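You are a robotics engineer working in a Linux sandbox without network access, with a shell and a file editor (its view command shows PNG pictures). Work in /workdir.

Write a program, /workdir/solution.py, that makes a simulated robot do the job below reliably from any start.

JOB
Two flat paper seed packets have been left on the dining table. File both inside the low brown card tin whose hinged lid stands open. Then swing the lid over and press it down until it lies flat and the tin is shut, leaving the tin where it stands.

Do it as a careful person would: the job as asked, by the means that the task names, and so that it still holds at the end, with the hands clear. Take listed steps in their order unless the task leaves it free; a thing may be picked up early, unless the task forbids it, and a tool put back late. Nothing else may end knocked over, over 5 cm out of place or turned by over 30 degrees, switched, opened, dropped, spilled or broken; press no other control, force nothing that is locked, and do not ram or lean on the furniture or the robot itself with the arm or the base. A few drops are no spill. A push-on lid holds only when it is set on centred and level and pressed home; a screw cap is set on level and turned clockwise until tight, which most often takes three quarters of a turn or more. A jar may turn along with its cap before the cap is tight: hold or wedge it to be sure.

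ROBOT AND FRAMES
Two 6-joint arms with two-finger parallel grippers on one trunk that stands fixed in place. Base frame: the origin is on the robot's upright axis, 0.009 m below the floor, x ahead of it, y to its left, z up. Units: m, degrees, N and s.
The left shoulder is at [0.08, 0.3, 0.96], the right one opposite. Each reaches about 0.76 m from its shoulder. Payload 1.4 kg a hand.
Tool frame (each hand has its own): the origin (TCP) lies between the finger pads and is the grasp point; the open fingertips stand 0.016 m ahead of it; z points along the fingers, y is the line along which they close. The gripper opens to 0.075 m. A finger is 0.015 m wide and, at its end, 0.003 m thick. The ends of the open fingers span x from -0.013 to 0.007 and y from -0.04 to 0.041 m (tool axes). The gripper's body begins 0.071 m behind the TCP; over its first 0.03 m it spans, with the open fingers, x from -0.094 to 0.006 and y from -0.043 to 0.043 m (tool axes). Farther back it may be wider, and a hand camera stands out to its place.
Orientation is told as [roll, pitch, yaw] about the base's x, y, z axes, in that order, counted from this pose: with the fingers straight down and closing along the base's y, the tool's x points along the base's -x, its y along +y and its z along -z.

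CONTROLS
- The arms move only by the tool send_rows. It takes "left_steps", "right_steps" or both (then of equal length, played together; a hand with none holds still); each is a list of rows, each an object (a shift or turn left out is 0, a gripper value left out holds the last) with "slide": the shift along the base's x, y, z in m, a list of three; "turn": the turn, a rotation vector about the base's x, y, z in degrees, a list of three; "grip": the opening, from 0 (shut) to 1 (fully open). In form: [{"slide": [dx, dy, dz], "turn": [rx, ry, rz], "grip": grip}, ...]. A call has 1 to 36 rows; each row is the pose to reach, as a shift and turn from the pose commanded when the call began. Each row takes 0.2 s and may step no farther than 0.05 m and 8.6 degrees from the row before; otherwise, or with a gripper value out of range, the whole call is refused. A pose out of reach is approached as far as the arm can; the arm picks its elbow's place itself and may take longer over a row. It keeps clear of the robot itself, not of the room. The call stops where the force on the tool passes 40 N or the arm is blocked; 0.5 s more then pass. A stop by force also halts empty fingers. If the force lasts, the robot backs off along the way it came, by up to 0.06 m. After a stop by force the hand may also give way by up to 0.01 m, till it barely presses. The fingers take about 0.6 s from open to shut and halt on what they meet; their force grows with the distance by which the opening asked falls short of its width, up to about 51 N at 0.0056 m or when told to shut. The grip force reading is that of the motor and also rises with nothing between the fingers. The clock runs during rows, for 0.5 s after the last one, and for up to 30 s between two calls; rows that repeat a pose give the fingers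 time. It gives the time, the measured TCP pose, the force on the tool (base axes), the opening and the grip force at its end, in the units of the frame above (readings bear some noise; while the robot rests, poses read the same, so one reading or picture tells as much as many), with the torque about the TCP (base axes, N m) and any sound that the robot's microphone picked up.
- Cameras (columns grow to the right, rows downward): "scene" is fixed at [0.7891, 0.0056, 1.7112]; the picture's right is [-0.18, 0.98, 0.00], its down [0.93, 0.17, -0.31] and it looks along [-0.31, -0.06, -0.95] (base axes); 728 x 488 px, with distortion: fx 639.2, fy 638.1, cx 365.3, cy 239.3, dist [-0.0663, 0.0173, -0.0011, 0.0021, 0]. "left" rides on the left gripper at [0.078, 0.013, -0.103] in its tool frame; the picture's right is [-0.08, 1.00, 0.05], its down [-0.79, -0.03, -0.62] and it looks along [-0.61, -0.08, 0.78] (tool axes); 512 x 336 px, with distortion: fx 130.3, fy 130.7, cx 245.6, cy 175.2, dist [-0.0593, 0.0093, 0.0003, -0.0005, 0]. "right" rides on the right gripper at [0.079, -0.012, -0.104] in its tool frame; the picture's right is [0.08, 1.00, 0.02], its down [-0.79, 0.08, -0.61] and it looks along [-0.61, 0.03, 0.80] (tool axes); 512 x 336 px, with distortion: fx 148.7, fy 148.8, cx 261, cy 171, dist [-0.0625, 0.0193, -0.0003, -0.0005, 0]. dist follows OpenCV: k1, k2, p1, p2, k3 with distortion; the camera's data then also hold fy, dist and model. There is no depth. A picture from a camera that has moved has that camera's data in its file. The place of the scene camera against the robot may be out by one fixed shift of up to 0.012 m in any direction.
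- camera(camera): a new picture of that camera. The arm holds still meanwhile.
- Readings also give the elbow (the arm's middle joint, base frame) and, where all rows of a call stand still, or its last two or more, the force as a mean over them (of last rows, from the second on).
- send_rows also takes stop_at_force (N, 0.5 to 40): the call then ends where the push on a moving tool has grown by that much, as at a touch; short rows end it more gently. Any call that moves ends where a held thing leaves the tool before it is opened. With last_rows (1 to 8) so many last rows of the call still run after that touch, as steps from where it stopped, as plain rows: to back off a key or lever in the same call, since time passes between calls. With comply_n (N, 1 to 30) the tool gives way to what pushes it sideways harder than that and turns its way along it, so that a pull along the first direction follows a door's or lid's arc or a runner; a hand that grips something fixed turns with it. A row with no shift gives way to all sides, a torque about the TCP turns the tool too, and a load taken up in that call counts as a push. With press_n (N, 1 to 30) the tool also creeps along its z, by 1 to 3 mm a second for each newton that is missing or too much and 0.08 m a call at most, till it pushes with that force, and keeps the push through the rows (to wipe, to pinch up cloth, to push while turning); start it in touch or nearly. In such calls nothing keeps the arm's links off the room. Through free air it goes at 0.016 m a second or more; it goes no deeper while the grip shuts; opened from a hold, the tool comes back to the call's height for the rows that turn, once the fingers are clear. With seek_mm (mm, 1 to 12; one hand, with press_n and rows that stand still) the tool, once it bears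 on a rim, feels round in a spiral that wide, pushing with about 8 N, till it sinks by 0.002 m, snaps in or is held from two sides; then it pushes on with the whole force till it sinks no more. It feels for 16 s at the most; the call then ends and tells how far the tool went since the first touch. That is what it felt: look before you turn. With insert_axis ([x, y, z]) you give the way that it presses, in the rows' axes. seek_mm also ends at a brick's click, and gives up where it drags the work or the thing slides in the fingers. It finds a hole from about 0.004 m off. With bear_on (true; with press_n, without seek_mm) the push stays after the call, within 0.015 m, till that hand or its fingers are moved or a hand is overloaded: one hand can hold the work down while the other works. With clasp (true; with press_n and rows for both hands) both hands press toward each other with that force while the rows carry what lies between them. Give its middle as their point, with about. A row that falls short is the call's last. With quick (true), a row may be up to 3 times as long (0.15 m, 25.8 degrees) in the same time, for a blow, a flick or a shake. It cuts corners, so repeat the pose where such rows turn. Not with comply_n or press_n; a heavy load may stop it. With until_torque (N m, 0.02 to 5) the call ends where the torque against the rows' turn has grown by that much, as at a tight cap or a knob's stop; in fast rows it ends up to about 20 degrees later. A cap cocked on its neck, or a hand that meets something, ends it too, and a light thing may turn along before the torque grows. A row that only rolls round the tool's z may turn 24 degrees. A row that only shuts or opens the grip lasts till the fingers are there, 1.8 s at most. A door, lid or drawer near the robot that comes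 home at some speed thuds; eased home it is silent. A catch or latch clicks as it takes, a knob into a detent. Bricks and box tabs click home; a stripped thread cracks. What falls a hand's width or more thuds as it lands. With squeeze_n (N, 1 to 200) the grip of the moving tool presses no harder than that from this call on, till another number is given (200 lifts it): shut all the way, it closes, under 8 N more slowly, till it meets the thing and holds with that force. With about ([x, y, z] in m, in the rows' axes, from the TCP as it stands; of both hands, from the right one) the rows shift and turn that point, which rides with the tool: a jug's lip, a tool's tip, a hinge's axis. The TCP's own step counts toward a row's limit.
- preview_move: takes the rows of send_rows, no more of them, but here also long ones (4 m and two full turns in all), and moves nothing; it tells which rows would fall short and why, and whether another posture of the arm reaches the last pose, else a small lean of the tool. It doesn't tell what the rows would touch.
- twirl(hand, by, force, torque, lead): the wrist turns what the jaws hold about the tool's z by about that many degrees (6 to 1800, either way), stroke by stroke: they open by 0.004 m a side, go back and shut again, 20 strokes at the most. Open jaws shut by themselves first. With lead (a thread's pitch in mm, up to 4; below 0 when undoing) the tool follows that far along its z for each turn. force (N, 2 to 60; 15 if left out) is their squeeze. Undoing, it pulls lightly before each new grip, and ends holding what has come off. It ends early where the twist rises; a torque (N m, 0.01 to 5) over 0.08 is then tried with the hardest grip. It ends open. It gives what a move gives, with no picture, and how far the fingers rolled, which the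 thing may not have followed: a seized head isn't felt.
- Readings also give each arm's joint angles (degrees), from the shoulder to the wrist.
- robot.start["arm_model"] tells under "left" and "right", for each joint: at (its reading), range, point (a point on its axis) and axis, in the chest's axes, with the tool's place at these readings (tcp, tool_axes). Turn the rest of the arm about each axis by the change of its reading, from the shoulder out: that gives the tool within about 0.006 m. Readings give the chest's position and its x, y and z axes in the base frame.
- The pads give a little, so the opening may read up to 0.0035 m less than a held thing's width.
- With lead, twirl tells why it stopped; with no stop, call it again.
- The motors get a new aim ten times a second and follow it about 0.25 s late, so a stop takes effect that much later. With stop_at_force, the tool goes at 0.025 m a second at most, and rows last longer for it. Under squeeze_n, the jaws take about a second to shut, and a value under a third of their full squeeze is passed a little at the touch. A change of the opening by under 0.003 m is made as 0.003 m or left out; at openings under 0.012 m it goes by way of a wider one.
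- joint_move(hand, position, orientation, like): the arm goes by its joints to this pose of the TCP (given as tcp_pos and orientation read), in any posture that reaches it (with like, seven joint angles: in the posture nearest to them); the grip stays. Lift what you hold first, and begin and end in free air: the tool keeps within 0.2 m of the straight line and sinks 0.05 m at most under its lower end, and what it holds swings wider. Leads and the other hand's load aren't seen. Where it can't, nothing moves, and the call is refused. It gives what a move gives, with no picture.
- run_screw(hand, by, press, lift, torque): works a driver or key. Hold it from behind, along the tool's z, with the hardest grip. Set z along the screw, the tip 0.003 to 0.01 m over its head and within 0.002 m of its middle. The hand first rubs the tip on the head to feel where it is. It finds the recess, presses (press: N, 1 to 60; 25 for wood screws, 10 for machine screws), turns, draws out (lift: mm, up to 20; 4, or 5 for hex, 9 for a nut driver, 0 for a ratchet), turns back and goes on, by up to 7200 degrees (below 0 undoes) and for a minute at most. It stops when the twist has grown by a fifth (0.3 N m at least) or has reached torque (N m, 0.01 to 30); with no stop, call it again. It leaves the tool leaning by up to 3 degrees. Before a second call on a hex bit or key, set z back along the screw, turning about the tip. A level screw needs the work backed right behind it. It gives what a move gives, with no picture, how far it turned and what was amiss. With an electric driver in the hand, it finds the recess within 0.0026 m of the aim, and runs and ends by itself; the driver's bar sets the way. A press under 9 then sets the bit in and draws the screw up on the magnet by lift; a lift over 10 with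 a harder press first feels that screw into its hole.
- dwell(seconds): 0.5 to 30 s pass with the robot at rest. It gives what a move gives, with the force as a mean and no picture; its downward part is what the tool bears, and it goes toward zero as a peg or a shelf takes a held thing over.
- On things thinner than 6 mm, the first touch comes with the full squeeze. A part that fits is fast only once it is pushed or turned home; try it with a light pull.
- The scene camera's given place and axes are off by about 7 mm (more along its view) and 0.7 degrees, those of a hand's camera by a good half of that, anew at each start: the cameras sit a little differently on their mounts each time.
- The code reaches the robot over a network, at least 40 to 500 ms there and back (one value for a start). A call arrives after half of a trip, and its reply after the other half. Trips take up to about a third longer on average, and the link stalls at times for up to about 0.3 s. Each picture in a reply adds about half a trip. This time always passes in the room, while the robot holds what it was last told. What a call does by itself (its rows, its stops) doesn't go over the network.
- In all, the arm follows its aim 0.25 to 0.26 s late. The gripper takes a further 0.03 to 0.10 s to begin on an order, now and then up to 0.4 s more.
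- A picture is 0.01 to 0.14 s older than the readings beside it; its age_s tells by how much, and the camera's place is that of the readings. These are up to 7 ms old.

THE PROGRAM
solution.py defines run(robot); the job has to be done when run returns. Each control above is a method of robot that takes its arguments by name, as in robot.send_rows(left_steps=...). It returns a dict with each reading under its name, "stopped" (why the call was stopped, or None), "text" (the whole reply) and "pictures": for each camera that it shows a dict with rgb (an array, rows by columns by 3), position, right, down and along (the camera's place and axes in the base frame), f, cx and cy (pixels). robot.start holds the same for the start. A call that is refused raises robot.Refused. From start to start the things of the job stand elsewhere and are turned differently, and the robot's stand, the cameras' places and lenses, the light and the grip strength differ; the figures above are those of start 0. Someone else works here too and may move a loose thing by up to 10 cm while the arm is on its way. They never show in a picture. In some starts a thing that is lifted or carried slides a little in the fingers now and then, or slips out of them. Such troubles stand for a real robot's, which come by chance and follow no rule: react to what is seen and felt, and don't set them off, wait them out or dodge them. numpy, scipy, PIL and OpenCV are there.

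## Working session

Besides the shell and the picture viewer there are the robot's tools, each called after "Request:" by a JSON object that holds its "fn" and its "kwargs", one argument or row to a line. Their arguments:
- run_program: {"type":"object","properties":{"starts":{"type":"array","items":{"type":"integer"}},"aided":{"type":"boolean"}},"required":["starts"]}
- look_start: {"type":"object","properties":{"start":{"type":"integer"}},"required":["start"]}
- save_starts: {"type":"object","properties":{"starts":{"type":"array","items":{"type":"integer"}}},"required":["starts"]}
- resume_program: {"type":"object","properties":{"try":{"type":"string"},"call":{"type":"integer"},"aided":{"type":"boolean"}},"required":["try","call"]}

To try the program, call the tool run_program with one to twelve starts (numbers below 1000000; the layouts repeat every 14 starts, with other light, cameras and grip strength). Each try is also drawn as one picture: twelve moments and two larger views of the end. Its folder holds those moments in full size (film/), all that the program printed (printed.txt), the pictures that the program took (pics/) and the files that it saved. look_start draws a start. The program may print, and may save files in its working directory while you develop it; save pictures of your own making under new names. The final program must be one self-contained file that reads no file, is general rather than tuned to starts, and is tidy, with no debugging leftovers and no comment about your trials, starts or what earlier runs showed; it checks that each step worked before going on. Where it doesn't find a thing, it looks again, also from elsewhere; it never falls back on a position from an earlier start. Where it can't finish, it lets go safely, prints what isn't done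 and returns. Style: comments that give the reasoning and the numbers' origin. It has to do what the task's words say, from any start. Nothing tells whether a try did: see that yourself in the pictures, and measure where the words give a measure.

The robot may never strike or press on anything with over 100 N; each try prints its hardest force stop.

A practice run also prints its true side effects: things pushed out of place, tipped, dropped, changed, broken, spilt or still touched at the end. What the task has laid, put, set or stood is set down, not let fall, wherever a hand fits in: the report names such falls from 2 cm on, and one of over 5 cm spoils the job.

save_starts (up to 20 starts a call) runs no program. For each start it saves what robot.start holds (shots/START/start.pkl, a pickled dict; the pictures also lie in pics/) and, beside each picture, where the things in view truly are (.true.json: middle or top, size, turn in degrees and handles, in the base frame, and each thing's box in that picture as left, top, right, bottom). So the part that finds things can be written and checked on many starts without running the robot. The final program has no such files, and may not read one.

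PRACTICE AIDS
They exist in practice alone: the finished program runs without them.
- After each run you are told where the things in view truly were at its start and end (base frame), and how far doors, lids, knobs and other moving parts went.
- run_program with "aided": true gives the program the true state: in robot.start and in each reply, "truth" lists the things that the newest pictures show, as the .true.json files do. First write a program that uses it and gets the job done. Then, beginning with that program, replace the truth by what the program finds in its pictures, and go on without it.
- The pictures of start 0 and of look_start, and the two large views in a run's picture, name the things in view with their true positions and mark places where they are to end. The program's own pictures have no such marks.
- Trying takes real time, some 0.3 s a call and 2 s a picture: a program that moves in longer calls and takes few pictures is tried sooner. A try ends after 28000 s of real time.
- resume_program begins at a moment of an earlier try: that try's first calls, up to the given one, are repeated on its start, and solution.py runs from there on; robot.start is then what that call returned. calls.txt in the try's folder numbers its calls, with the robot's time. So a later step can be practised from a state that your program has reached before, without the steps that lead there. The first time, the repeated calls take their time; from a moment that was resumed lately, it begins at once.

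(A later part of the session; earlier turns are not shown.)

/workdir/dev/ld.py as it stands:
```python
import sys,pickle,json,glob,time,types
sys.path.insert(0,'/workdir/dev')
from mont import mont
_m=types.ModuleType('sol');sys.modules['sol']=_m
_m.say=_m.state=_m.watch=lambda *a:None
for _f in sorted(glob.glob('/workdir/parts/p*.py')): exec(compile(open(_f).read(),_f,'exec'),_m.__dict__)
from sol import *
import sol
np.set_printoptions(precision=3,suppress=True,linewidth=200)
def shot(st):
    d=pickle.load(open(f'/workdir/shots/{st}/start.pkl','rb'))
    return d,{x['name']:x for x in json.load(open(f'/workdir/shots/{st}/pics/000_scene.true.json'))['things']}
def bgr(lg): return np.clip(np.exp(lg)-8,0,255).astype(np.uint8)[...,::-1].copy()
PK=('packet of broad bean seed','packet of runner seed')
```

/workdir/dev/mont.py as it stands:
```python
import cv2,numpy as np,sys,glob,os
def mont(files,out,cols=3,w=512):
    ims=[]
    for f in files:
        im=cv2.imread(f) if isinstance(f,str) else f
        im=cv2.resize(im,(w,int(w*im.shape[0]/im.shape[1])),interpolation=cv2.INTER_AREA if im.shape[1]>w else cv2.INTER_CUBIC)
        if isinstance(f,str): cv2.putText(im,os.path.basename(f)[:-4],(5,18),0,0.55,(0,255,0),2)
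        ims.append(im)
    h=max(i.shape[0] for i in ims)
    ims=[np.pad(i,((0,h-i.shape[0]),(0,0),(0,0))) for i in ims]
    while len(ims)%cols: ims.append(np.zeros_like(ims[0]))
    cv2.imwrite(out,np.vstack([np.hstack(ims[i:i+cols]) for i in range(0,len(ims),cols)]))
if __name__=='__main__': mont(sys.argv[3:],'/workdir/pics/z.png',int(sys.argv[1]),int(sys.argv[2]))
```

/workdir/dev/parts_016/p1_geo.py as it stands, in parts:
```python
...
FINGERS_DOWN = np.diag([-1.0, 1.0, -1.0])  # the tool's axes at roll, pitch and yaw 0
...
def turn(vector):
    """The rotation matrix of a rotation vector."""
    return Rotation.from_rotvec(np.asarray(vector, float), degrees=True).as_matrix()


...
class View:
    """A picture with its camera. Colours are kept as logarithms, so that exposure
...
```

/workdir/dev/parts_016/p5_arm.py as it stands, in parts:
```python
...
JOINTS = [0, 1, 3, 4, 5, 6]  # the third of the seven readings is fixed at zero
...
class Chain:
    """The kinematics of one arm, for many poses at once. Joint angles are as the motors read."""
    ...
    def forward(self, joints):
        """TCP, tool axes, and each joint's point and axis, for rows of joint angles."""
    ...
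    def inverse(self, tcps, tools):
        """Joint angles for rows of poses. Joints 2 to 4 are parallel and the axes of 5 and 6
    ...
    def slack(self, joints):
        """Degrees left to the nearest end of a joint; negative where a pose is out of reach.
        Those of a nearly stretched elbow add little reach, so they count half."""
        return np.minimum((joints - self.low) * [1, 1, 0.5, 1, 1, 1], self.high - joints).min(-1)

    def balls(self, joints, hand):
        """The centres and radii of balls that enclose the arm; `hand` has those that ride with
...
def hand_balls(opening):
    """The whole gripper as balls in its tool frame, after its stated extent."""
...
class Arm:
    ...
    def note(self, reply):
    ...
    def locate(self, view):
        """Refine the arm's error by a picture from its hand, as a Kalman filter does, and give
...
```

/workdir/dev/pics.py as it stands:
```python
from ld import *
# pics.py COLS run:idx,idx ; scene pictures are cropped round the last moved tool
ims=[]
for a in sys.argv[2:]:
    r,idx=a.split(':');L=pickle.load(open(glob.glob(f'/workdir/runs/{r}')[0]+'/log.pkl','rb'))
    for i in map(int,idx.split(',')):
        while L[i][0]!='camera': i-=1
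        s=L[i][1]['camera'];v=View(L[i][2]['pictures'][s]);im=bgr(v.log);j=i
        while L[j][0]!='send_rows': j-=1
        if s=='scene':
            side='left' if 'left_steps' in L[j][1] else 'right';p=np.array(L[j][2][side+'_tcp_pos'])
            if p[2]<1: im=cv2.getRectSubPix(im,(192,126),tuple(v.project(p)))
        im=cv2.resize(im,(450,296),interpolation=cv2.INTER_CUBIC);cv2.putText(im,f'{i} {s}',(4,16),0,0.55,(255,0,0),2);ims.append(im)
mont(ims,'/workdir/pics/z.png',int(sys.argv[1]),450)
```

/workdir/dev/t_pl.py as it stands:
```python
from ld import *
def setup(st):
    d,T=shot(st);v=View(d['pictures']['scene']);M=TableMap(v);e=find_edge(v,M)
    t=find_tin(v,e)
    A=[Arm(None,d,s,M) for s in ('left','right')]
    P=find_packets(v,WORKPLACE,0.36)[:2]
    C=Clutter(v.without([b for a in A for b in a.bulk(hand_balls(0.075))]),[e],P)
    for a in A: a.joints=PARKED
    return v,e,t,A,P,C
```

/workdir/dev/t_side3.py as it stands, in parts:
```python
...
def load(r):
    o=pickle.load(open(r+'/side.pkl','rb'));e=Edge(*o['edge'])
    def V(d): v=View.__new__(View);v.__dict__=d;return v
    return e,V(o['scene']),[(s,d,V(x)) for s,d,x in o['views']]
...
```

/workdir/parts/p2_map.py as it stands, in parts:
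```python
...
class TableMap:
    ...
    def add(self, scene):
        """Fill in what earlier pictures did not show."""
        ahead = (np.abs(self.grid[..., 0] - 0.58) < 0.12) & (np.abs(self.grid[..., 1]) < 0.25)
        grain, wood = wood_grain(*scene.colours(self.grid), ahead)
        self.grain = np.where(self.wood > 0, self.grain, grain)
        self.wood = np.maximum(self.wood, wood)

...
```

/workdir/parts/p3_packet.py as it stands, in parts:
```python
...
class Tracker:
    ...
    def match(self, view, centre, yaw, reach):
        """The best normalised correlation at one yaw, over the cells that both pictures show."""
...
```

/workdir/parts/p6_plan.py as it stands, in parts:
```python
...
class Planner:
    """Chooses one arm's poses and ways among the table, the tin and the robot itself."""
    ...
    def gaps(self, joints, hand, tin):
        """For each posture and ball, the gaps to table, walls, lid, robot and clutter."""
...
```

```bash
cd /workdir/dev && python - <<'E'
from ld import *
import re,collections
for r in sorted(glob.glob('/workdir/runs/01[3-7]*')):
    try: L=pickle.load(open(r+'/log.pkl','rb'))
    except Exception as x: continue
    for i,(n,k,o) in enumerate(L):
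        if n!='send_rows': continue
        for l in o['text'].split('\n'):
            if not re.match(r'(time|left_|right_|chest|heard)',l): print(r[14:],i,l[:330])
    if r.endswith('016_start22'): print(L[80][2].keys())
E
```

```text
013_start13 1 left joints allow a turn about the tool's z of: [120.0, -120.0]
013_start13 2 right joints allow a turn about the tool's z of: [120.0, -120.0]
013_start13 4 right joints allow a turn about the tool's z of: [120.0, -110.0]
013_start13 6 right joints allow a turn about the tool's z of: [120.0, -110.0]
013_start13 8 right joints allow a turn about the tool's z of: [120.0, -120.0]
013_start13 10 right joints allow a turn about the tool's z of: [120.0, -110.0]
013_start13 11 right joints allow a turn about the tool's z of: [80.0, -150.0]
013_start13 13 right joints allow a turn about the tool's z of: [80.0, -160.0]
013_start13 15 right joints allow a turn about the tool's z of: [90.0, -150.0]
013_start13 17 right joints allow a turn about the tool's z of: [90.0, -150.0]
013_start13 18 right joints allow a turn about the tool's z of: [90.0, -150.0]
013_start13 19 right joints allow a turn about the tool's z of: [90.0, -150.0]
013_start13 21 right joints allow a turn about the tool's z of: [120.0, -120.0]
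013_start13 22 left joints allow a turn about the tool's z of: [10.0, -220.0]
013_start13 23 left joints allow a turn about the tool's z of: [10.0, -220.0]
013_start13 25 left joints allow a turn about the tool's z of: [20.0, -210.0]
013_start13 27 left joints allow a turn about the tool's z of: [20.0, -210.0]
013_start13 29 left joints allow a turn about the tool's z of: [20.0, -210.0]
013_start13 32 left joints allow a turn about the tool's z of: [20.0, -210.0]
013_start13 35 left joints allow a turn about the tool's z of: [20.0, -210.0]
013_start13 36 left joints allow a turn about the tool's z of: [20.0, -210.0]
013_start13 39 left joints allow a turn about the tool's z of: [90.0, -150.0]
013_start13 43 left joints allow a turn about the tool's z of: [90.0, -150.0]
013_start13 45 left joints allow a turn about the tool's z of: [90.0, -150.0]
013_start13 48 left joints allow a turn about the tool's z of: [90.0, -150.0]
013_start13 51 left joints allow a turn about the tool's z of: [90.0, -150.0]
013_start13 52 left joints allow a turn about the tool's z of: [90.0, -150.0]
013_start13 55 left joints allow a turn about the tool's z of: [120.0, -120.0]
013_start13 56 left joints allow a turn about the tool's z of: [120.0, -120.0]
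013_start13 58 left joints allow a turn about the tool's z of: [10.0, -230.0]
013_start13 60 left joints allow a turn about the tool's z of: [10.0, -230.0]
013_start13 62 left joints allow a turn about the tool's z of: [10.0, -230.0]
013_start13 64 left joints allow a turn about the tool's z of: [10.0, -230.0]
013_start13 65 left joints allow a turn about the tool's z of: [50.0, -180.0]
013_start13 67 left joints allow a turn about the tool's z of: [60.0, -180.0]
013_start13 69 left joints allow a turn about the tool's z of: [60.0, -180.0]
013_start13 71 left joints allow a turn about the tool's z of: [60.0, -180.0]
013_start13 73 left joints allow a turn about the tool's z of: [60.0, -180.0]
013_start13 74 left joints allow a turn about the tool's z of: [60.0, -180.0]
013_start13 75 left joints allow a turn about the tool's z of: [60.0, -180.0]
013_start13 76 left joints allow a turn about the tool's z of: [60.0, -180.0]
013_start13 78 left joints allow a turn about the tool's z of: [120.0, -120.0]
013_start13 79 right joints allow a turn about the tool's z of: [220.0, -10.0]
013_start13 80 right joints allow a turn about the tool's z of: [230.0, -10.0]
013_start13 82 right joints allow a turn about the tool's z of: [120.0, -120.0]
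013_start13 83 right joints allow a turn about the tool's z of: [120.0, -120.0]
013_start13 85 left joints allow a turn about the tool's z of: [200.0, -40.0]
013_start13 87 left joints allow a turn about the tool's z of: [200.0, -40.0]
013_start13 89 left joints allow a turn about the tool's z of: [200.0, -40.0]
013_start13 91 left joints allow a turn about the tool's z of: [200.0, -40.0]
013_start13 92 left joints allow a turn about the tool's z of: [190.0, -50.0]
013_start13 94 left joints allow a turn about the tool's z of: [190.0, -50.0]
013_start13 96 left joints allow a turn about the tool's z of: [190.0, -50.0]
013_start13 98 left joints allow a turn about the tool's z of: [190.0, -50.0]
013_start13 100 left joints allow a turn about the tool's z of: [190.0, -50.0]
013_start13 101 left joints allow a turn about the tool's z of: [190.0, -50.0]
013_start13 102 left joints allow a turn about the tool's z of: [190.0, -50.0]
013_start13 103 left joints allow a turn about the tool's z of: [190.0, -50.0]
013_start13 105 left joints allow a turn about the tool's z of: [120.0, -120.0]
013_start13 106 right joints allow a turn about the tool's z of: [220.0, -10.0]
013_start13 107 right joints allow a turn about the tool's z of: [220.0, -10.0]
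013_start13 109 right joints allow a turn about the tool's z of: [120.0, -120.0]
013_start13 110 right joints allow a turn about the tool's z of: [120.0, -120.0]
013_start13 112 left joints allow a turn about the tool's z of: [230.0, -10.0]
013_start13 114 left joints allow a turn about the tool's z of: [230.0, -10.0]
013_start13 116 left joints allow a turn about the tool's z of: [230.0, -10.0]
013_start13 118 left joints allow a turn about the tool's z of: [230.0, -10.0]
013_start13 119 left joints allow a turn about the tool's z of: [230.0, -10.0]
013_start13 121 left joints allow a turn about the tool's z of: [240.0, 0.0]
013_start13 123 left joints allow a turn about the tool's z of: [240.0, 0.0]
013_start13 125 left joints allow a turn about the tool's z of: [230.0, 0.0]
013_start13 127 left joints allow a turn about the tool's z of: [240.0, 0.0]
013_start13 128 left joints allow a turn about the tool's z of: [230.0, 0.0]
013_start13 129 left joints allow a turn about the tool's z of: [230.0, 0.0]
013_start13 131 left joints allow a turn about the tool's z of: [120.0, -120.0]
013_start13 132 right joints allow a turn about the tool's z of: [220.0, -10.0]
013_start13 133 right joints allow a turn about the tool's z of: [220.0, -10.0]
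013_start13 135 right joints allow a turn about the tool's z of: [130.0, -120.0]
013_start13 136 right joints allow a turn about the tool's z of: [120.0, -120.0]
013_start13 138 left joints allow a turn about the tool's z of: [120.0, -120.0]
013_start13 139 left joints allow a turn about the tool's z of: [170.0, -70.0]
013_start13 141 left joints allow a turn about the tool's z of: [170.0, -60.0]
013_start13 144 left joints allow a turn about the tool's z of: [180.0, -60.0]
013_start13 145 left joints allow a turn about the tool's z of: [170.0, -60.0]
013_start13 148 left joints allow a turn about the tool's z of: [120.0, -120.0]
013_start13 149 left joints allow a turn about the tool's z of: [120.0, -120.0]
013_start13 150 right joints allow a turn about the tool's z of: [120.0, -120.0]
013_start13 152 right joints allow a turn about the tool's z of: [120.0, -120.0]
013_start13 154 right joints allow a turn about the tool's z of: [120.0, -120.0]
013_start13 155 right joints allow a turn about the tool's z of: [120.0, -120.0]
013_start13 158 right joints allow a turn about the tool's z of: [120.0, -120.0]
013_start13 161 right joints allow a turn about the tool's z of: [120.0, -120.0]
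013_start13 162 right joints allow a turn about the tool's z of: [120.0, -120.0]
013_start13 163 right joints allow a turn about the tool's z of: [120.0, -120.0]
013_start13 164 right joints allow a turn about the tool's z of: [120.0, -120.0]
014_start0 1 left joints allow a turn about the tool's z of: [120.0, -120.0]
014_start0 2 right joints allow a turn about the tool's z of: [120.0, -120.0]
014_start0 4 right joints allow a turn about the tool's z of: [10.0, -10.0]
014_start0 6 right joints allow a turn about the tool's z of: [10.0, -10.0]
014_start0 8 right joints allow a turn about the tool's z of: [10.0, -10.0]
014_start0 10 right joints allow a turn about the tool's z of: [10.0, -10.0]
014_start0 11 right joints allow a turn about the tool's z of: [20.0, -220.0]
014_start0 12 right joints allow a turn about the tool's z of: [20.0, -220.0]
014_start0 14 right joints allow a turn about the tool's z of: [30.0, -210.0]
014_start0 16 right joints allow a turn about the tool's z of: [30.0, -210.0]
014_start0 17 right joints allow a turn about the tool's z of: [30.0, -210.0]
014_start0 18 right joints allow a turn about the tool's z of: [30.0, -210.0]
014_start0 20 right joints allow a turn about the tool's z of: [120.0, -120.0]
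014_start0 21 right joints allow a turn about the tool's z of: [0.0, -240.0]
014_start0 22 right joints allow a turn about the tool's z of: [0.0, -240.0]
014_start0 24 right joints allow a turn about the tool's z of: [20.0, -220.0]
014_start0 26 right joints allow a turn about the tool's z of: [20.0, -220.0]
014_start0 27 right joints allow a turn about the tool's z of: [10.0, -230.0]
014_start0 28 right joints allow a turn about the tool's z of: [10.0, -230.0]
014_start0 30 right joints allow a turn about the tool's z of: [0.0, -240.0]
014_start0 31 right joints allow a turn about the tool's z of: [0.0, -240.0]
014_start0 33 right joints allow a turn about the tool's z of: [100.0, -140.0]
014_start0 34 right joints allow a turn about the tool's z of: [10.0, -30.0]
014_start0 36 right joints allow a turn about the tool's z of: [40.0, -20.0]
014_start0 38 right joints allow a turn about the tool's z of: [80.0, -20.0]
014_start0 40 right joints allow a turn about the tool's z of: [90.0, -20.0]
014_start0 42 right joints allow a turn about the tool's z of: [210.0, -20.0]
014_start0 43 right joints allow a turn about the tool's z of: [90.0, -20.0]
014_start0 45 right joints allow a turn about the tool's z of: [120.0, -120.0]
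014_start0 46 right joints allow a turn about the tool's z of: [120.0, -120.0]
014_start0 48 left joints allow a turn about the tool's z of: [20.0, -20.0]
014_start0 50 left joints allow a turn about the tool's z of: [10.0, -10.0]
014_start0 52 left joints allow a turn about the tool's z of: [20.0, -10.0]
014_start0 54 left joints allow a turn about the tool's z of: [120.0, -120.0]
014_start0 55 left joints allow a turn about the tool's z of: [120.0, -120.0]
014_start0 57 left joints allow a turn about the tool's z of: [30.0, 0.0]
014_start0 59 left joints allow a turn about the tool's z of: [40.0, 0.0]
014_start0 61 left joints allow a turn about the tool's z of: [50.0, 0.0]
014_start0 63 left joints allow a turn about the tool's z of: [120.0, -120.0]
014_start0 64 left joints allow a turn about the tool's z of: [120.0, -120.0]
014_start0 66 left joints allow a turn about the tool's z of: [130.0, -110.0]
014_start0 68 left joints allow a turn about the tool's z of: [130.0, -110.0]
014_start0 70 left joints allow a turn about the tool's z of: [130.0, -110.0]
014_start0 72 left joints allow a turn about the tool's z of: [130.0, -110.0]
014_start0 73 left joints allow a turn about the tool's z of: [50.0, -190.0]
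014_start0 75 left joints allow a turn about the tool's z of: [40.0, -190.0]
014_start0 77 left joints allow a turn about the tool's z of: [50.0, -190.0]
014_start0 79 left joints allow a turn about the tool's z of: [50.0, -190.0]
014_start0 80 left joints allow a turn about the tool's z of: [50.0, -190.0]
014_start0 81 left joints allow a turn about the tool's z of: [50.0, -190.0]
014_start0 83 left joints allow a turn about the tool's z of: [120.0, -120.0]
014_start0 84 right joints allow a turn about the tool's z of: [210.0, -20.0]
014_start0 85 right joints allow a turn about the tool's z of: [220.0, -10.0]
014_start0 87 right joints allow a turn about the tool's z of: [220.0, -10.0]
014_start0 89 right joints allow a turn about the tool's z of: [220.0, -10.0]
014_start0 90 right joints allow a turn about the tool's z of: [220.0, -10.0]
014_start0 91 right joints allow a turn about the tool's z of: [220.0, -10.0]
014_start0 93 right joints allow a turn about the tool's z of: [220.0, -10.0]
014_start0 94 right joints allow a turn about the tool's z of: [220.0, -10.0]
014_start0 96 right joints allow a turn about the tool's z of: [0.0, -20.0]
014_start0 98 right joints allow a turn about the tool's z of: [50.0, -20.0]
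014_start0 100 right joints allow a turn about the tool's z of: [210.0, -20.0]
014_start0 102 right joints allow a turn about the tool's z of: [210.0, -20.0]
014_start0 104 right joints allow a turn about the tool's z of: [210.0, -20.0]
014_start0 105 right joints allow a turn about the tool's z of: [210.0, -20.0]
014_start4 1 left joints allow a turn about the tool's z of: [120.0, -120.0]
014_start4 2 right joints allow a turn about the tool's z of: [120.0, -120.0]
014_start4 4 left joints allow a turn about the tool's z of: [130.0, -110.0]
014_start4 6 left joints allow a turn about the tool's z of: [130.0, -110.0]
014_start4 8 left joints allow a turn about the tool's z of: [130.0, -110.0]
014_start4 10 left joints allow a turn about the tool's z of: [130.0, -110.0]
014_start4 11 left joints allow a turn about the tool's z of: [140.0, -100.0]
014_start4 13 left joints allow a turn about the tool's z of: [140.0, -100.0]
014_start4 15 left joints allow a turn about the tool's z of: [140.0, -100.0]
014_start4 16 left joints allow a turn about the tool's z of: [140.0, -100.0]
014_start4 17 left joints allow a turn about the tool's z of: [140.0, -100.0]
014_start4 19 left joints allow a turn about the tool's z of: [120.0, -120.0]
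014_start4 20 right joints allow a turn about the tool's z of: [220.0, -10.0]
014_start4 21 right joints allow a turn about the tool's z of: [220.0, -10.0]
014_start4 23 right joints allow a turn about the tool's z of: [220.0, -10.0]
014_start4 25 right joints allow a turn about the tool's z of: [220.0, -10.0]
014_start4 26 right joints allow a turn about the tool's z of: [220.0, -10.0]
014_start4 27 right joints allow a turn about the tool's z of: [220.0, -10.0]
014_start4 29 right joints allow a turn about the tool's z of: [220.0, -10.0]
014_start4 30 right joints allow a turn about the tool's z of: [220.0, -10.0]
014_start4 32 right joints allow a turn about the tool's z of: [170.0, -60.0]
014_start4 34 right joints allow a turn about the tool's z of: [170.0, -60.0]
014_start4 36 right joints allow a turn about the tool's z of: [170.0, -60.0]
014_start4 38 right joints allow a turn about the tool's z of: [170.0, -60.0]
014_start4 40 right joints allow a turn about the tool's z of: [170.0, -60.0]
014_start4 41 right joints allow a turn about the tool's z of: [170.0, -60.0]
014_start4 43 right joints allow a turn about the tool's z of: [120.0, -120.0]
014_start4 44 right joints allow a turn about the tool's z of: [120.0, -120.0]
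014_start4 46 right joints allow a turn about the tool's z of: [120.0, -120.0]
014_start4 48 right joints allow a turn about the tool's z of: [120.0, -120.0]
014_start4 50 right joints allow a turn about the tool's z of: [120.0, -120.0]
014_start4 52 right joints allow a turn about the tool's z of: [120.0, -120.0]
< truncated lines 193-2077 >
...allow a turn about the tool's z of: [20.0, -220.0]
016_start25 30 left joints allow a turn about the tool's z of: [10.0, -40.0]
016_start25 32 left joints allow a turn about the tool's z of: [10.0, -220.0]
016_start25 34 left joints allow a turn about the tool's z of: [10.0, -220.0]
016_start25 36 left joints allow a turn about the tool's z of: [10.0, -220.0]
016_start25 37 left joints allow a turn about the tool's z of: [10.0, -220.0]
016_start25 38 left joints allow a turn about the tool's z of: [10.0, -220.0]
016_start25 40 left joints allow a turn about the tool's z of: [10.0, -220.0]
016_start25 42 left joints allow a turn about the tool's z of: [80.0, -160.0]
016_start25 45 left joints allow a turn about the tool's z of: [80.0, -160.0]
016_start25 47 left joints allow a turn about the tool's z of: [80.0, -160.0]
016_start25 49 left joints allow a turn about the tool's z of: [80.0, -160.0]
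016_start25 50 left joints allow a turn about the tool's z of: [80.0, -150.0]
016_start25 51 left joints allow a turn about the tool's z of: [80.0, -150.0]
016_start25 53 left joints allow a turn about the tool's z of: [80.0, -150.0]
016_start25 54 left joints allow a turn about the tool's z of: [120.0, -120.0]
016_start25 55 left joints allow a turn about the tool's z of: [120.0, -120.0]
016_start25 57 left joints allow a turn about the tool's z of: [50.0, -30.0]
016_start25 59 left joints allow a turn about the tool's z of: [50.0, -40.0]
016_start25 61 left joints allow a turn about the tool's z of: [50.0, -40.0]
016_start25 63 left joints allow a turn about the tool's z of: [50.0, -50.0]
016_start25 64 left joints allow a turn about the tool's z of: [90.0, -150.0]
016_start25 65 left joints allow a turn about the tool's z of: [90.0, -150.0]
016_start25 67 left joints allow a turn about the tool's z of: [100.0, -140.0]
016_start25 69 left joints allow a turn about the tool's z of: [100.0, -140.0]
016_start25 70 left joints allow a turn about the tool's z of: [100.0, -140.0]
016_start25 71 left joints allow a turn about the tool's z of: [100.0, -140.0]
016_start25 73 left joints allow a turn about the tool's z of: [120.0, -120.0]
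016_start25 74 right joints allow a turn about the tool's z of: [220.0, -10.0]
016_start25 75 right joints allow a turn about the tool's z of: [230.0, -10.0]
016_start25 77 right joints allow a turn about the tool's z of: [220.0, -10.0]
016_start25 79 right joints allow a turn about the tool's z of: [220.0, -10.0]
016_start25 80 right joints allow a turn about the tool's z of: [220.0, -10.0]
016_start25 81 right joints allow a turn about the tool's z of: [220.0, -10.0]
016_start25 83 right joints allow a turn about the tool's z of: [220.0, -10.0]
016_start25 85 right joints allow a turn about the tool's z of: [170.0, -70.0]
016_start25 88 right joints allow a turn about the tool's z of: [170.0, -60.0]
016_start25 90 right joints allow a turn about the tool's z of: [170.0, -70.0]
016_start25 92 right joints allow a turn about the tool's z of: [170.0, -70.0]
016_start25 93 right joints allow a turn about the tool's z of: [170.0, -70.0]
016_start25 94 right joints allow a turn about the tool's z of: [170.0, -70.0]
016_start25 96 right joints allow a turn about the tool's z of: [170.0, -70.0]
016_start25 97 right joints allow a turn about the tool's z of: [120.0, -120.0]
016_start25 98 right joints allow a turn about the tool's z of: [120.0, -120.0]
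016_start25 100 left joints allow a turn about the tool's z of: [120.0, -120.0]
016_start25 101 left joints allow a turn about the tool's z of: [170.0, -70.0]
016_start25 104 left joints allow a turn about the tool's z of: [180.0, -60.0]
016_start25 105 left joints allow a turn about the tool's z of: [180.0, -60.0]
016_start25 106 left joints allow a turn about the tool's z of: [180.0, -60.0]
016_start25 108 left joints allow a turn about the tool's z of: [120.0, -120.0]
016_start25 109 left joints allow a turn about the tool's z of: [120.0, -120.0]
016_start25 111 left joints allow a turn about the tool's z of: [120.0, -120.0]
016_start25 112 left joints allow a turn about the tool's z of: [120.0, -120.0]
016_start25 115 left joints allow a turn about the tool's z of: [120.0, -120.0]
016_start25 117 left joints allow a turn about the tool's z of: [120.0, -120.0]
016_start25 118 left joints allow a turn about the tool's z of: [120.0, -120.0]
016_start25 119 left joints allow a turn about the tool's z of: [120.0, -120.0]
016_start25 120 left joints allow a turn about the tool's z of: [120.0, -120.0]
016_start25 121 left joints allow a turn about the tool's z of: [120.0, -120.0]
016_start25 122 left joints allow a turn about the tool's z of: [120.0, -120.0]
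016_start27 1 left joints allow a turn about the tool's z of: [120.0, -120.0]
016_start27 2 right joints allow a turn about the tool's z of: [120.0, -120.0]
016_start27 4 left joints allow a turn about the tool's z of: [10.0, -230.0]
016_start27 6 left joints allow a turn about the tool's z of: [10.0, -230.0]
016_start27 8 left joints allow a turn about the tool's z of: [10.0, -230.0]
016_start27 10 left joints allow a turn about the tool's z of: [10.0, -230.0]
016_start27 11 left joints allow a turn about the tool's z of: [50.0, -190.0]
016_start27 13 left joints allow a turn about the tool's z of: [50.0, -190.0]
016_start27 15 left joints allow a turn about the tool's z of: [50.0, -190.0]
016_start27 16 left joints allow a turn about the tool's z of: [50.0, -190.0]
016_start27 17 left joints allow a turn about the tool's z of: [50.0, -190.0]
016_start27 19 left joints allow a turn about the tool's z of: [120.0, -120.0]
016_start27 20 right joints allow a turn about the tool's z of: [220.0, -10.0]
016_start27 21 right joints allow a turn about the tool's z of: [220.0, -10.0]
016_start27 23 right joints allow a turn about the tool's z of: [220.0, -10.0]
016_start27 25 right joints allow a turn about the tool's z of: [220.0, -10.0]
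016_start27 26 right joints allow a turn about the tool's z of: [220.0, -10.0]
016_start27 27 right joints allow a turn about the tool's z of: [220.0, -10.0]
016_start27 29 right joints allow a turn about the tool's z of: [220.0, -10.0]
016_start27 31 right joints allow a turn about the tool's z of: [30.0, 0.0]
016_start27 32 right joints allow a turn about the tool's z of: [40.0, -10.0]
016_start27 35 right joints allow a turn about the tool's z of: [80.0, -10.0]
016_start27 37 right joints allow a turn about the tool's z of: [230.0, -10.0]
016_start27 39 right joints allow a turn about the tool's z of: [230.0, -10.0]
016_start27 40 right joints allow a turn about the tool's z of: [230.0, 0.0]
016_start27 41 right joints allow a turn about the tool's z of: [230.0, 0.0]
016_start27 43 right joints allow a turn about the tool's z of: [230.0, 0.0]
016_start27 44 right joints allow a turn about the tool's z of: [120.0, -120.0]
016_start27 45 right joints allow a turn about the tool's z of: [120.0, -120.0]
016_start27 47 right joints allow a turn about the tool's z of: [160.0, -80.0]
016_start27 49 right joints allow a turn about the tool's z of: [160.0, -80.0]
016_start27 51 right joints allow a turn about the tool's z of: [160.0, -80.0]
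016_start27 53 right joints allow a turn about the tool's z of: [160.0, -80.0]
016_start27 54 right joints allow a turn about the tool's z of: [130.0, -110.0]
016_start27 56 right joints allow a turn about the tool's z of: [130.0, -110.0]
016_start27 58 right joints allow a turn about the tool's z of: [130.0, -110.0]
016_start27 60 right joints allow a turn about the tool's z of: [130.0, -110.0]
016_start27 61 right joints allow a turn about the tool's z of: [130.0, -110.0]
016_start27 62 right joints allow a turn about the tool's z of: [130.0, -110.0]
016_start27 64 right joints allow a turn about the tool's z of: [110.0, 0.0]
016_start27 65 right joints allow a turn about the tool's z of: [110.0, 0.0]
016_start27 67 right joints allow a turn about the tool's z of: [100.0, -10.0]
016_start27 69 right joints allow a turn about the tool's z of: [160.0, -10.0]
016_start27 70 right joints allow a turn about the tool's z of: [230.0, 0.0]
016_start27 71 right joints allow a turn about the tool's z of: [230.0, 0.0]
016_start27 73 right joints allow a turn about the tool's z of: [120.0, 0.0]
016_start27 73 the right forearm leant on something, up to 5 N
016_start27 75 right joints allow a turn about the tool's z of: [150.0, -90.0]
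016_start27 76 right joints allow a turn about the tool's z of: [80.0, -150.0]
016_start27 79 right joints allow a turn about the tool's z of: [80.0, -160.0]
016_start27 81 right joints allow a turn about the tool's z of: [80.0, -150.0]
016_start27 83 right joints allow a turn about the tool's z of: [80.0, -150.0]
016_start27 84 right joints allow a turn about the tool's z of: [80.0, -150.0]
016_start27 85 right joints allow a turn about the tool's z of: [80.0, -150.0]
016_start27 87 right joints allow a turn about the tool's z of: [80.0, -150.0]
016_start27 88 right joints allow a turn about the tool's z of: [120.0, -120.0]
016_start27 89 right joints allow a turn about the tool's z of: [120.0, -120.0]
016_start27 91 left joints allow a turn about the tool's z of: [120.0, -120.0]
016_start27 92 left joints allow a turn about the tool's z of: [200.0, -40.0]
016_start27 95 left joints allow a turn about the tool's z of: [200.0, -30.0]
016_start27 96 left joints allow a turn about the tool's z of: [220.0, -20.0]
016_start27 97 left joints allow a turn about the tool's z of: [220.0, -20.0]
016_start27 99 left joints allow a turn about the tool's z of: [120.0, -120.0]
016_start27 100 left joints allow a turn about the tool's z of: [120.0, -120.0]
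016_start27 102 right joints allow a turn about the tool's z of: [120.0, -120.0]
016_start27 103 right joints allow a turn about the tool's z of: [120.0, -120.0]
016_start27 106 right joints allow a turn about the tool's z of: [120.0, -120.0]
016_start27 108 right joints allow a turn about the tool's z of: [120.0, -120.0]
016_start27 109 right joints allow a turn about the tool's z of: [120.0, -120.0]
016_start27 110 right joints allow a turn about the tool's z of: [120.0, -120.0]
016_start27 111 right joints allow a turn about the tool's z of: [120.0, -120.0]
016_start27 112 right joints allow a turn about the tool's z of: [120.0, -120.0]
016_start27 113 right joints allow a turn about the tool's z of: [120.0, -120.0]
017_start14 1 left joints allow a turn about the tool's z of: [120.0, -120.0]
017_start14 2 right joints allow a turn about the tool's z of: [120.0, -120.0]
017_start14 5 right joints allow a turn about the tool's z of: [20.0, -60.0]
017_start14 7 right joints allow a turn about the tool's z of: [30.0, -210.0]
017_start14 9 right joints allow a turn about the tool's z of: [120.0, -120.0]
017_start14 11 left joints allow a turn about the tool's z of: [230.0, -10.0]
017_start14 13 left joints allow a turn about the tool's z of: [210.0, -30.0]
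017_start14 15 left joints allow a turn about the tool's z of: [120.0, -120.0]
017_start18 1 left joints allow a turn about the tool's z of: [120.0, -120.0]
017_start18 2 right joints allow a turn about the tool's z of: [120.0, -120.0]
017_start18 5 right joints allow a turn about the tool's z of: [30.0, -50.0]
017_start18 7 right joints allow a turn about the tool's z of: [30.0, -200.0]
017_start18 9 right joints allow a turn about the tool's z of: [120.0, -120.0]
017_start18 11 left joints allow a turn about the tool's z of: [70.0, -10.0]
017_start18 13 left joints allow a turn about the tool's z of: [50.0, -190.0]
017_start18 14 left joints allow a turn about the tool's z of: [20.0, -50.0]
017_start18 16 left joints allow a turn about the tool's z of: [120.0, -120.0]
017_start21 1 right joints allow a turn about the tool's z of: [120.0, -120.0]
017_start21 4 right joints allow a turn about the tool's z of: [70.0, -170.0]
017_start21 6 right joints allow a turn about the tool's z of: [110.0, -130.0]
017_start21 8 right joints allow a turn about the tool's z of: [120.0, -120.0]
017_start21 10 left joints allow a turn about the tool's z of: [30.0, -10.0]
017_start21 12 left joints allow a turn about the tool's z of: [30.0, -10.0]
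017_start21 14 left joints allow a turn about the tool's z of: [120.0, -120.0]
017_start22 1 left joints allow a turn about the tool's z of: [120.0, -120.0]
017_start22 2 right joints allow a turn about the tool's z of: [120.0, -120.0]
017_start22 5 right joints allow a turn about the tool's z of: [20.0, -210.0]
017_start22 7 right joints allow a turn about the tool's z of: [40.0, -200.0]
017_start22 9 right joints allow a turn about the tool's z of: [120.0, -120.0]
017_start22 11 left joints allow a turn about the tool's z of: [230.0, -10.0]
017_start22 13 left joints allow a turn about the tool's z of: [200.0, -40.0]
017_start22 15 left joints allow a turn about the tool's z of: [120.0, -120.0]
017_start35 1 left joints allow a turn about the tool's z of: [120.0, -120.0]
017_start35 2 right joints allow a turn about the tool's z of: [120.0, -120.0]
017_start35 5 right joints allow a turn about the tool's z of: [40.0, -200.0]
017_start35 7 right joints allow a turn about the tool's z of: [200.0, -50.0]
017_start35 8 right joints allow a turn about the tool's z of: [210.0, -40.0]
017_start35 10 right joints allow a turn about the tool's z of: [120.0, -120.0]
017_start35 12 left joints allow a turn about the tool's z of: [30.0, -10.0]
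017_start35 14 left joints allow a turn about the tool's z of: [30.0, -10.0]
017_start35 16 left joints allow a turn about the tool's z of: [120.0, -120.0]
017_start49 1 left joints allow a turn about the tool's z of: [120.0, -120.0]
017_start49 2 right joints allow a turn about the tool's z of: [120.0, -120.0]
017_start49 5 right joints allow a turn about the tool's z of: [60.0, -170.0]
017_start49 7 right joints allow a turn about the tool's z of: [220.0, -30.0]
017_start49 8 right joints allow a turn about the tool's z of: [220.0, -30.0]
017_start49 10 right joints allow a turn about the tool's z of: [120.0, -120.0]
017_start49 12 left joints allow a turn about the tool's z of: [30.0, -10.0]
017_start49 14 left joints allow a turn about the tool's z of: [30.0, -10.0]
017_start49 16 left joints allow a turn about the tool's z of: [120.0, -120.0]
017_start7 1 left joints allow a turn about the tool's z of: [120.0, -120.0]
017_start7 2 right joints allow a turn about the tool's z of: [120.0, -120.0]
017_start7 5 right joints allow a turn about the tool's z of: [60.0, -170.0]
017_start7 7 right joints allow a turn about the tool's z of: [30.0, -230.0]
017_start7 9 right joints allow a turn about the tool's z of: [120.0, -120.0]
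017_start7 11 left joints allow a turn about the tool's z of: [30.0, -10.0]
017_start7 13 left joints allow a turn about the tool's z of: [30.0, -10.0]
017_start7 15 left joints allow a turn about the tool's z of: [120.0, -120.0]
```

```bash
cd /workdir/dev && cat > notes.py <<'E'
# notes.py GLOB : the unusual lines of the robot's replies
import re,glob,pickle,sys
for r in sorted(glob.glob('/workdir/runs/'+sys.argv[1]+'*')):
    try: L=pickle.load(open(r+'/log.pkl','rb'))
    except Exception as x: continue
    n_=0
    for i,(n,k,o) in enumerate(L):
        if n!='send_rows': continue
        for l in o['text'].split('\n'):
            if not re.match(r'(time|left_|right_|chest|heard|\w+ joints allow)',l) and n_<4: print(r[14:],i,l[:260]);n_+=1
E
python notes.py '01[3-7]' | head -30
```

```text
014_start7 74 stops so far: 1, the hardest at 40 N
014_start7 74 stopped in row 1 (left hand): the force on the tool passed its limit at 40 N (the readings are from after the stop); the commanded pose is now the measured one
014_start7 75 stops so far: 1, the hardest at 40 N
014_start7 76 stops so far: 1, the hardest at 40 N
016_start16 28 the left forearm leant on something, up to 5 N
016_start22 80 left hand out of reach, approached as far as the arm can: row 24 (row 24: the arm would meet the robot's body; short by 0.034 m and 6.0 degrees)
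016_start22 97 left hand out of reach, approached as far as the arm can: row 4 (row 4: the arm would meet the robot's body; short by 0.019 m and 7.0 degrees)
016_start22 119 left hand out of reach, approached as far as the arm can: row 1 (row 1: the arm would meet the robot's body; short by 0.013 m and 6.0 degrees)
016_start22 120 left hand out of reach, approached as far as the arm can: row 1 (row 1: the arm would meet the robot's body; short by 0.007 m and 1.0 degrees)
016_start27 73 the right forearm leant on something, up to 5 N
```

```bash
cd /workdir/dev && python - <<'E'
from ld import *
import re
n=0;odd=[]
for r in sorted(glob.glob('/workdir/runs/01[67]*')):
    L=pickle.load(open(r+'/log.pkl','rb'));C={s:Chain(L[0][2],s) for s in('left','right')}
    for c,s in zip(C.values(),C): c.low=np.array(L[0][2]['arm_model'][s]['range'],float)[JOINTS,0]
    for i,(nm,k,o) in enumerate(L[:79 if r.endswith('6_start22') else 999]):
        m=re.search(r"(\w+) joints allow.*\[(.*), (.*)\]",o['text']) if nm=='send_rows' else None
        if not m: continue
        s=m[1];tcp=np.array(o[s+'_tcp_pos']);R=Rotation.from_euler('xyz',o[s+'_orientation'],degrees=True).as_matrix()@FINGERS_DOWN;c=C[s]
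        for a in (float(m[2])+10,float(m[3])-10):
            sl=min(c.slack(c.inverse(tcp[None],(R@turn([0,0,a*sg]))[None]))[0] for sg in (1,));n+=1
            if sl>1: odd.append((r[-11:],i,a,c.inverse(tcp[None],(R@turn([0,0,a]))[None])[0].round()))
print(n,len(odd));[print(*o) for o in odd[::max(1,len(odd)//8)]];print(c.low,c.high)
for r,i,s in (('016_start16',28,'left'),('016_start27',73,'right')):
    L=pickle.load(open('/workdir/runs/'+r+'/log.pkl','rb'));c=Chain(L[0][2],s)
    for j in range(i-2,i+4):
        if L[j][0]=='send_rows':
            o=L[j][2];q=np.array(o[s+'_joint angles'])[JOINTS];print(j,len(L[j][1][s+'_steps']),q,o[s+'_tcp_pos'],o[s+'_force'],c.forward(q[None])[2][0,3])
E
grep -n "^2[0-9] \|^3[0-2] " ../runs/016_start16/out.txt | cut -c1-140; grep -n "^6[3-9] \|^7[0-6] " ../runs/016_start27/out.txt | cut -c1-140; grep -h "E\[" ../runs/016_start{16,27}/out.txt | cut -c1-60
```

```text
1960 49
016_start14 4 40.0 [ 4. 79. 14. 83. 79. 66.]
016_start14 35 40.0 [ 22.  75.  14.  46.  56. -43.]
016_start15 43 -80.0 [ 14.  86.  14.  45.  42. -26.]
016_start15 56 -40.0 [ 20.  76.  14.  75. 112. -66.]
016_start17 58 -80.0 [38. 84. 14. 30. 64. 10.]
016_start23 78 40.0 [10. 75. 14. 68. 68. 67.]
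016_start25 61 -50.0 [ -2.  87.  14.  65.  50. -19.]
017_start21 12 40.0 [-5. 75. 14. 67. 66. 67.]
/017_start7 13 40.0 [-7. 73. 14. 66. 66. 67.]
[-148.  -88.    2.  -88.    2. -118.] [173. 118. 175.  88. 178. 118.]
26 1 [  37.1   60.5  125.4   59.6  142.1 -107.2] [0.2816, 0.3291, 0.7688] [-1.0, -0.7, 0.1] [0.287 0.129 0.84 ]
28 15 [  30.    41.2  121.8   78.2  148.2 -113.2] [0.3316, 0.331, 0.8652] [-1.0, -2.2, -1.8] [0.34  0.139 0.942]
30 36 [ 36.1  22.7  96.2  31.8 132.2 -17.1] [0.4716, 0.1499, 0.9528] [-1.9, 2.6, -2.8] [0.355 0.085 1.138]
31 26 [ 38.4  36.8  88.    9.9 123.1  79.5] [0.5457, -0.015, 0.9088] [-3.7, 3.1, 0.1] [0.384 0.043 1.081]
71 1 [  35.5   64.4  107.3   68.2  153.7 -110.1] [0.3727, -0.2826, 0.772] [-0.5, 1.2, 0.1] [ 0.347 -0.095  0.84 ]
73 15 [  31.6   48.9  104.3   83.   157.2 -114.7] [0.4114, -0.2818, 0.8702] [-0.5, 1.5, -3.0] [ 0.386 -0.099  0.942]
75 36 [ 19.6  34.1  67.7  35.   99.7 -27.1] [0.5966, -0.1596, 0.99] [0.1, 0.3, -2.1] [ 0.456 -0.159  1.187]
76 20 [25.3 55.8 49.1 32.9 68.1 35.6] [0.5756, 0.0381, 0.9173] [-5.4, -3.4, 0.1] [ 0.504 -0.09   1.103]
16:23   track P[0.317 0.342 362 0.72] 0.017
17:27 gripped tip [-5 339 7] w2.0 12.0 F [-1 -1 0]  rel [31 8 11] z [5 5 12 3 1]
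18:29 lifted tip [45 340 105] w2.0 11.2 F [-1 -2 -2]  rel [15 22 10] z [87 100 110 62 51] exp [27 0 14] [112 99 113 100]
19:29 plan left cost 1.00 [5.1 35.0 -50.2 -0.013 0.000] [[38 13 20 99 98] 31]
20:32 over tip [252 -25 141] w2.0 12.0 F [-4 3 0]  rel [21 14 12] z [127 136 115 115 128] exp [27 0 14] [167 139 122 94]
38:63   track P[0.405 -0.295 185 0.87] 0.016
39:63 plan right cost 2.98 [-0.321 -82.8 12.6 6.0 0.040] [[12 99 99 75 99] 4]
40:68   look right [17 17 0.700] True [0.986 -0.200 -0.770] [4.6 1.7 -9.7] [-0.211 -0.129 0.418 0.506 -0.859 0.073]
41:68   track P[0.405 -0.293 184 0.81] 0.017
42:72 gripped tip [-7 -324 9] w2.0 12.1 F [0 1 0]  rel [30 -5 23] z [6 4 13 8 2]
43:74 lifted tip [32 -326 107] w2.0 10.8 F [0 2 -3]  rel [12 -24 21] z [84 56 110 102 54] exp [29 0 17] [118 107 112 100]
44:74 plan right cost 1.86 [57.5 43.6 59.5 -0.008 0.013] [[35 13 26 99 -25] 11]
3 survey E[1.4 0.309 [-0.368 0.408]] filed 0 False [P[0.420 
3 survey E[3.9 0.368 [-0.464 0.224]] filed 0 False [P[0.472 
```

```bash
cd /workdir/dev && python - <<'E'
from ld import *
out=[]
for r in sorted(glob.glob('/workdir/runs/01[3-7]*')):
    L=pickle.load(open(r+'/log.pkl','rb'));C={s:Chain(L[0][2],s) for s in('left','right')}
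    for i,(nm,k,o) in enumerate(L[:82 if r.endswith('6_start22') else 999]):
        if nm!='send_rows': continue
        s='left' if 'left_steps' in k else 'right';q=np.array(o[s+'_joint angles'])[JOINTS];H=hand_balls(o[s+'_gripper_width'])
        c,rad=C[s].balls(q[None],H);P=C[s].forward(q[None])[2][0];line=interp1d(range(6),P,axis=0)(np.linspace(1,3,41))
        D=cdist(c[0,7:],line)-rad[7:,None];a,b=np.unravel_index(D.argmin(),D.shape)
        out.append((round(D.min(),3),r[-11:],i,q.round().tolist(),H[a].round(3).tolist(),1+b/20,round(D[11].min(),3),1+D[11].argmin()/20))
out.sort(key=lambda o:o[6]);seen=set()
for o in out:
    if (o[1],o[2]//8) not in seen and len(seen)<10: seen.add((o[1],o[2]//8));print(*o)
print(C['left'].points,C['left'].rest)
E
```

```text
Traceback (most recent call last):
  File "<stdin>", line 4, in <module>
FileNotFoundError: [Errno 2] No such file or directory: '/workdir/runs/015_start8/log.pkl'
```

```bash
cd /workdir/dev && cat > t_self.py <<'E'
from ld import *
out=[]
for r in sorted(glob.glob('/workdir/runs/01[3-7]*/log.pkl')):
    L=pickle.load(open(r,'rb'));r=r[:-8];C={s:Chain(L[0][2],s) for s in('left','right')}
    for i,(nm,k,o) in enumerate(L[:82 if r.endswith('6_start22') else 999]):
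        if nm!='send_rows': continue
        s='left' if 'left_steps' in k else 'right';q=np.array(o[s+'_joint angles'])[JOINTS];H=hand_balls(o[s+'_gripper_width'])
        c,rad=C[s].balls(q[None],H);P=C[s].forward(q[None])[2][0];line=interp1d(range(6),P,axis=0)(np.linspace(1,3,41))
        D=cdist(c[0,7:],line)-rad[7:,None];a,b=np.unravel_index(D.argmin(),D.shape)
        out.append((round(D.min(),3),r[-11:],i,q.round().astype(int).tolist(),a,1+b/20,round(D[11].min(),3),1+D[11].argmin()/20))
out.sort(key=lambda o:o[6]);seen=set()
for o in out:
    if (o[1],o[2]//8) not in seen and len(seen)<10: seen.add((o[1],o[2]//8));print(*o)
print(C['left'].points,C['left'].rest)
E
python t_self.py; python pics.py 3 016_start16:27,29 016_start27:74; ls ../runs/016_start16/film ../runs/016_start27/film | tr '\n' ' '; grep "^2[6-9]\b" ../runs/016_start16/calls.txt;  grep "^7[1-4]\b" ../runs/016_start27/calls.txt
```

```text
0.026 016_start22 80 [40, -58, 137, 69, 52, -38] 11 1.05 0.026 1.05
0.045 /014_start0 28 [-31, 64, 120, 54, 16, 108] 1 3.0 0.073 3.0
0.045 016_start25 101 [-6, 68, 50, 34, 14, 43] 1 3.0 0.074 2.75
0.045 016_start25 104 [-1, 71, 55, 13, 16, 58] 1 3.0 0.075 2.85
0.047 /014_start0 21 [-28, 39, 126, 60, 20, 110] 1 3.0 0.08 3.0
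0.054 016_start14 118 [0, 5, 87, 85, 90, 0] 1 2.95 0.084 2.4
0.054 013_start13 164 [0, 5, 87, 85, 90, 0] 1 2.95 0.085 2.4
0.054 /014_start7 93 [0, 4, 88, 85, 91, 0] 1 2.95 0.085 2.4
0.048 /014_start9 60 [-33, 47, 118, 78, 26, 105] 1 3.0 0.085 3.0
0.054 015_start10 111 [0, 5, 88, 85, 90, 0] 1 2.95 0.085 2.4
[[0.06  0.3   0.919]
 [0.077 0.31  0.96 ]
 [0.101 0.324 1.223]
 [0.315 0.449 1.27 ]
 [0.349 0.469 1.196]
 [0.315 0.449 1.161]] [-30.28   5.93  87.02  86.69  90.5  -30.19]
../runs/016_start16/film: 00_0s.png 01_21s.png 02_51s.png 03_71s.png 04_86s.png 05_107s.png 06_143s.png 07_171s.png 08_197s.png 09_219s.png 10_246s.png 11_263s.png  ../runs/016_start27/film: 00_0s.png 01_27s.png 02_50s.png 03_74s.png 04_101s.png 05_118s.png 06_157s.png 07_185s.png 08_228s.png 09_262s.png 10_309s.png 11_330s.png 26 67.7 s send_rows
27 67.8 s camera
28 71.5 s send_rows
29 71.6 s camera
71 213.6 s send_rows
72 214.1 s camera
73 218.3 s send_rows
74 218.8 s camera
```

```bash
cd /workdir/dev && python - <<'E'
from t_pl import *
for r,i,s,st in (('016_start16',28,0,16),('016_start27',73,1,27)):
    L=pickle.load(open('/workdir/runs/'+r+'/log.pkl','rb'));v,e,t,A,P,C=setup(st);a=A[s]
    for j in range(1,i):
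        if L[j][0]=='send_rows': a.note(L[j][2])
        elif L[j][1]['camera']==a.side and j>i-12: a.locate(View(L[j][2]['pictures'][a.side]))
    q=Planner(a,A[1-s],[e],t,C,P);j0=a.joints;R=L[i][1][a.side+'_steps']
    J=a.motors.inverse(a.read_tcp+np.array([x['slide'] for x in R]),turn([x['turn'] for x in R])@a.read_tool);J=np.vstack([j0,J])[[0,1,2,3,4,5,7,10,-1]]
    H=hand_balls(0.002);G=q.gaps(J,H,t);c,rad=a.chain.balls(J,H);Pt=a.chain.forward(J)[2]
    for k in range(len(J)):
        line=interp1d(range(6),Pt[k],axis=0)(np.linspace(2,3,21));D=cdist(c[k,7:],line).min(axis=1)-rad[7:]
        print(J[k].round(1),'table',(G[0,k,[5,6,7,8,18,19]]*1000).round(),'self',(D[[0,1,11,12]]*1000).round(),int(D[2:11].min()*1000))
E
python pics.py 3 016_start16:23,27,29 016_start27:68,72,74
```

```text
[  37.2   60.6  125.5   59.6  142.1 -107.2] table [37. 11. 40. 47. 13. 20.] self [78. 50. 99. 86.] 113
[  36.9   60.   125.6   60.3  142.4 -107.6] table [40. 11. 41. 48. 15. 22.] self [78. 50. 98. 86.] 112
[  36.7   59.1  125.7   60.9  142.6 -107.8] table [43. 11. 42. 49. 18. 26.] self [77. 50. 98. 85.] 112
[  36.3   57.9  125.9   61.9  142.9 -108. ] table [49. 11. 44. 51. 24. 32.] self [77. 50. 98. 85.] 112
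[  35.9   56.2  126.2   63.2  143.2 -108.3] table [56. 13. 47. 55. 31. 39.] self [77. 50. 98. 85.] 112
[  35.4   54.3  126.3   64.8  143.6 -108.6] table [65. 16. 51. 59. 40. 48.] self [77. 50. 97. 84.] 111
[  34.1   50.3  125.7   68.4  144.8 -109.5] table [85. 25. 62. 70. 60. 67.] self [76. 50. 96. 83.] 110
[  31.8   45.   123.9   74.   146.8 -111.3] table [115.  47.  82.  91.  88.  95.] self [75. 49. 94. 82.] 107
[  30.    40.9  121.4   79.2  148.4 -112.9] table [141.  71. 105. 113. 112. 120.] self [75. 49. 93. 80.] 105
[  35.5   64.4  107.3   68.3  153.7 -110. ] table [38. 17. 45. 52. 18. 21.] self [73. 48. 88. 75.] 103
[  35.5   63.8  107.5   68.9  154.  -110.2] table [41. 17. 46. 53. 21. 25.] self [73. 48. 88. 75.] 103
[  35.3   63.1  107.5   69.3  154.1 -110.3] table [44. 16. 46. 54. 24. 28.] self [73. 48. 87. 75.] 103
[  35.1   62.1  107.7   70.   154.3 -110.6] table [49. 16. 47. 55. 30. 34.] self [73. 48. 87. 75.] 102
[  34.7   60.9  107.8   71.   154.6 -110.9] table [56. 17. 49. 58. 36. 40.] self [72. 48. 87. 75.] 102
[  34.4   59.4  107.8   72.2  155.  -111.3] table [64. 18. 53. 61. 44. 49.] self [72. 48. 87. 74.] 101
[  33.6   56.2  107.1   74.9  155.7 -112.2] table [84. 25. 61. 70. 64. 68.] self [72. 48. 87. 74.] 100
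[  32.5   51.9  105.8   79.4  156.6 -113.5] table [113.  46.  82.  90.  93.  97.] self [71. 48. 86. 73.] 99
[  31.6   48.5  104.    83.6  157.3 -114.6] table [140.  68. 103. 111. 118. 122.] self [70. 47. 86. 73.] 97
```

```bash
cd /workdir/dev && python - <<'E'
from ld import *
a=cv2.imread('/workdir/runs/016_start16/film/03_71s.png');print(a.shape);cv2.imwrite('/workdir/pics/z2.png',cv2.resize(a,None,fx=1.4,fy=1.4,interpolation=cv2.INTER_CUBIC))
E
```

```text
(400, 640, 3)
```

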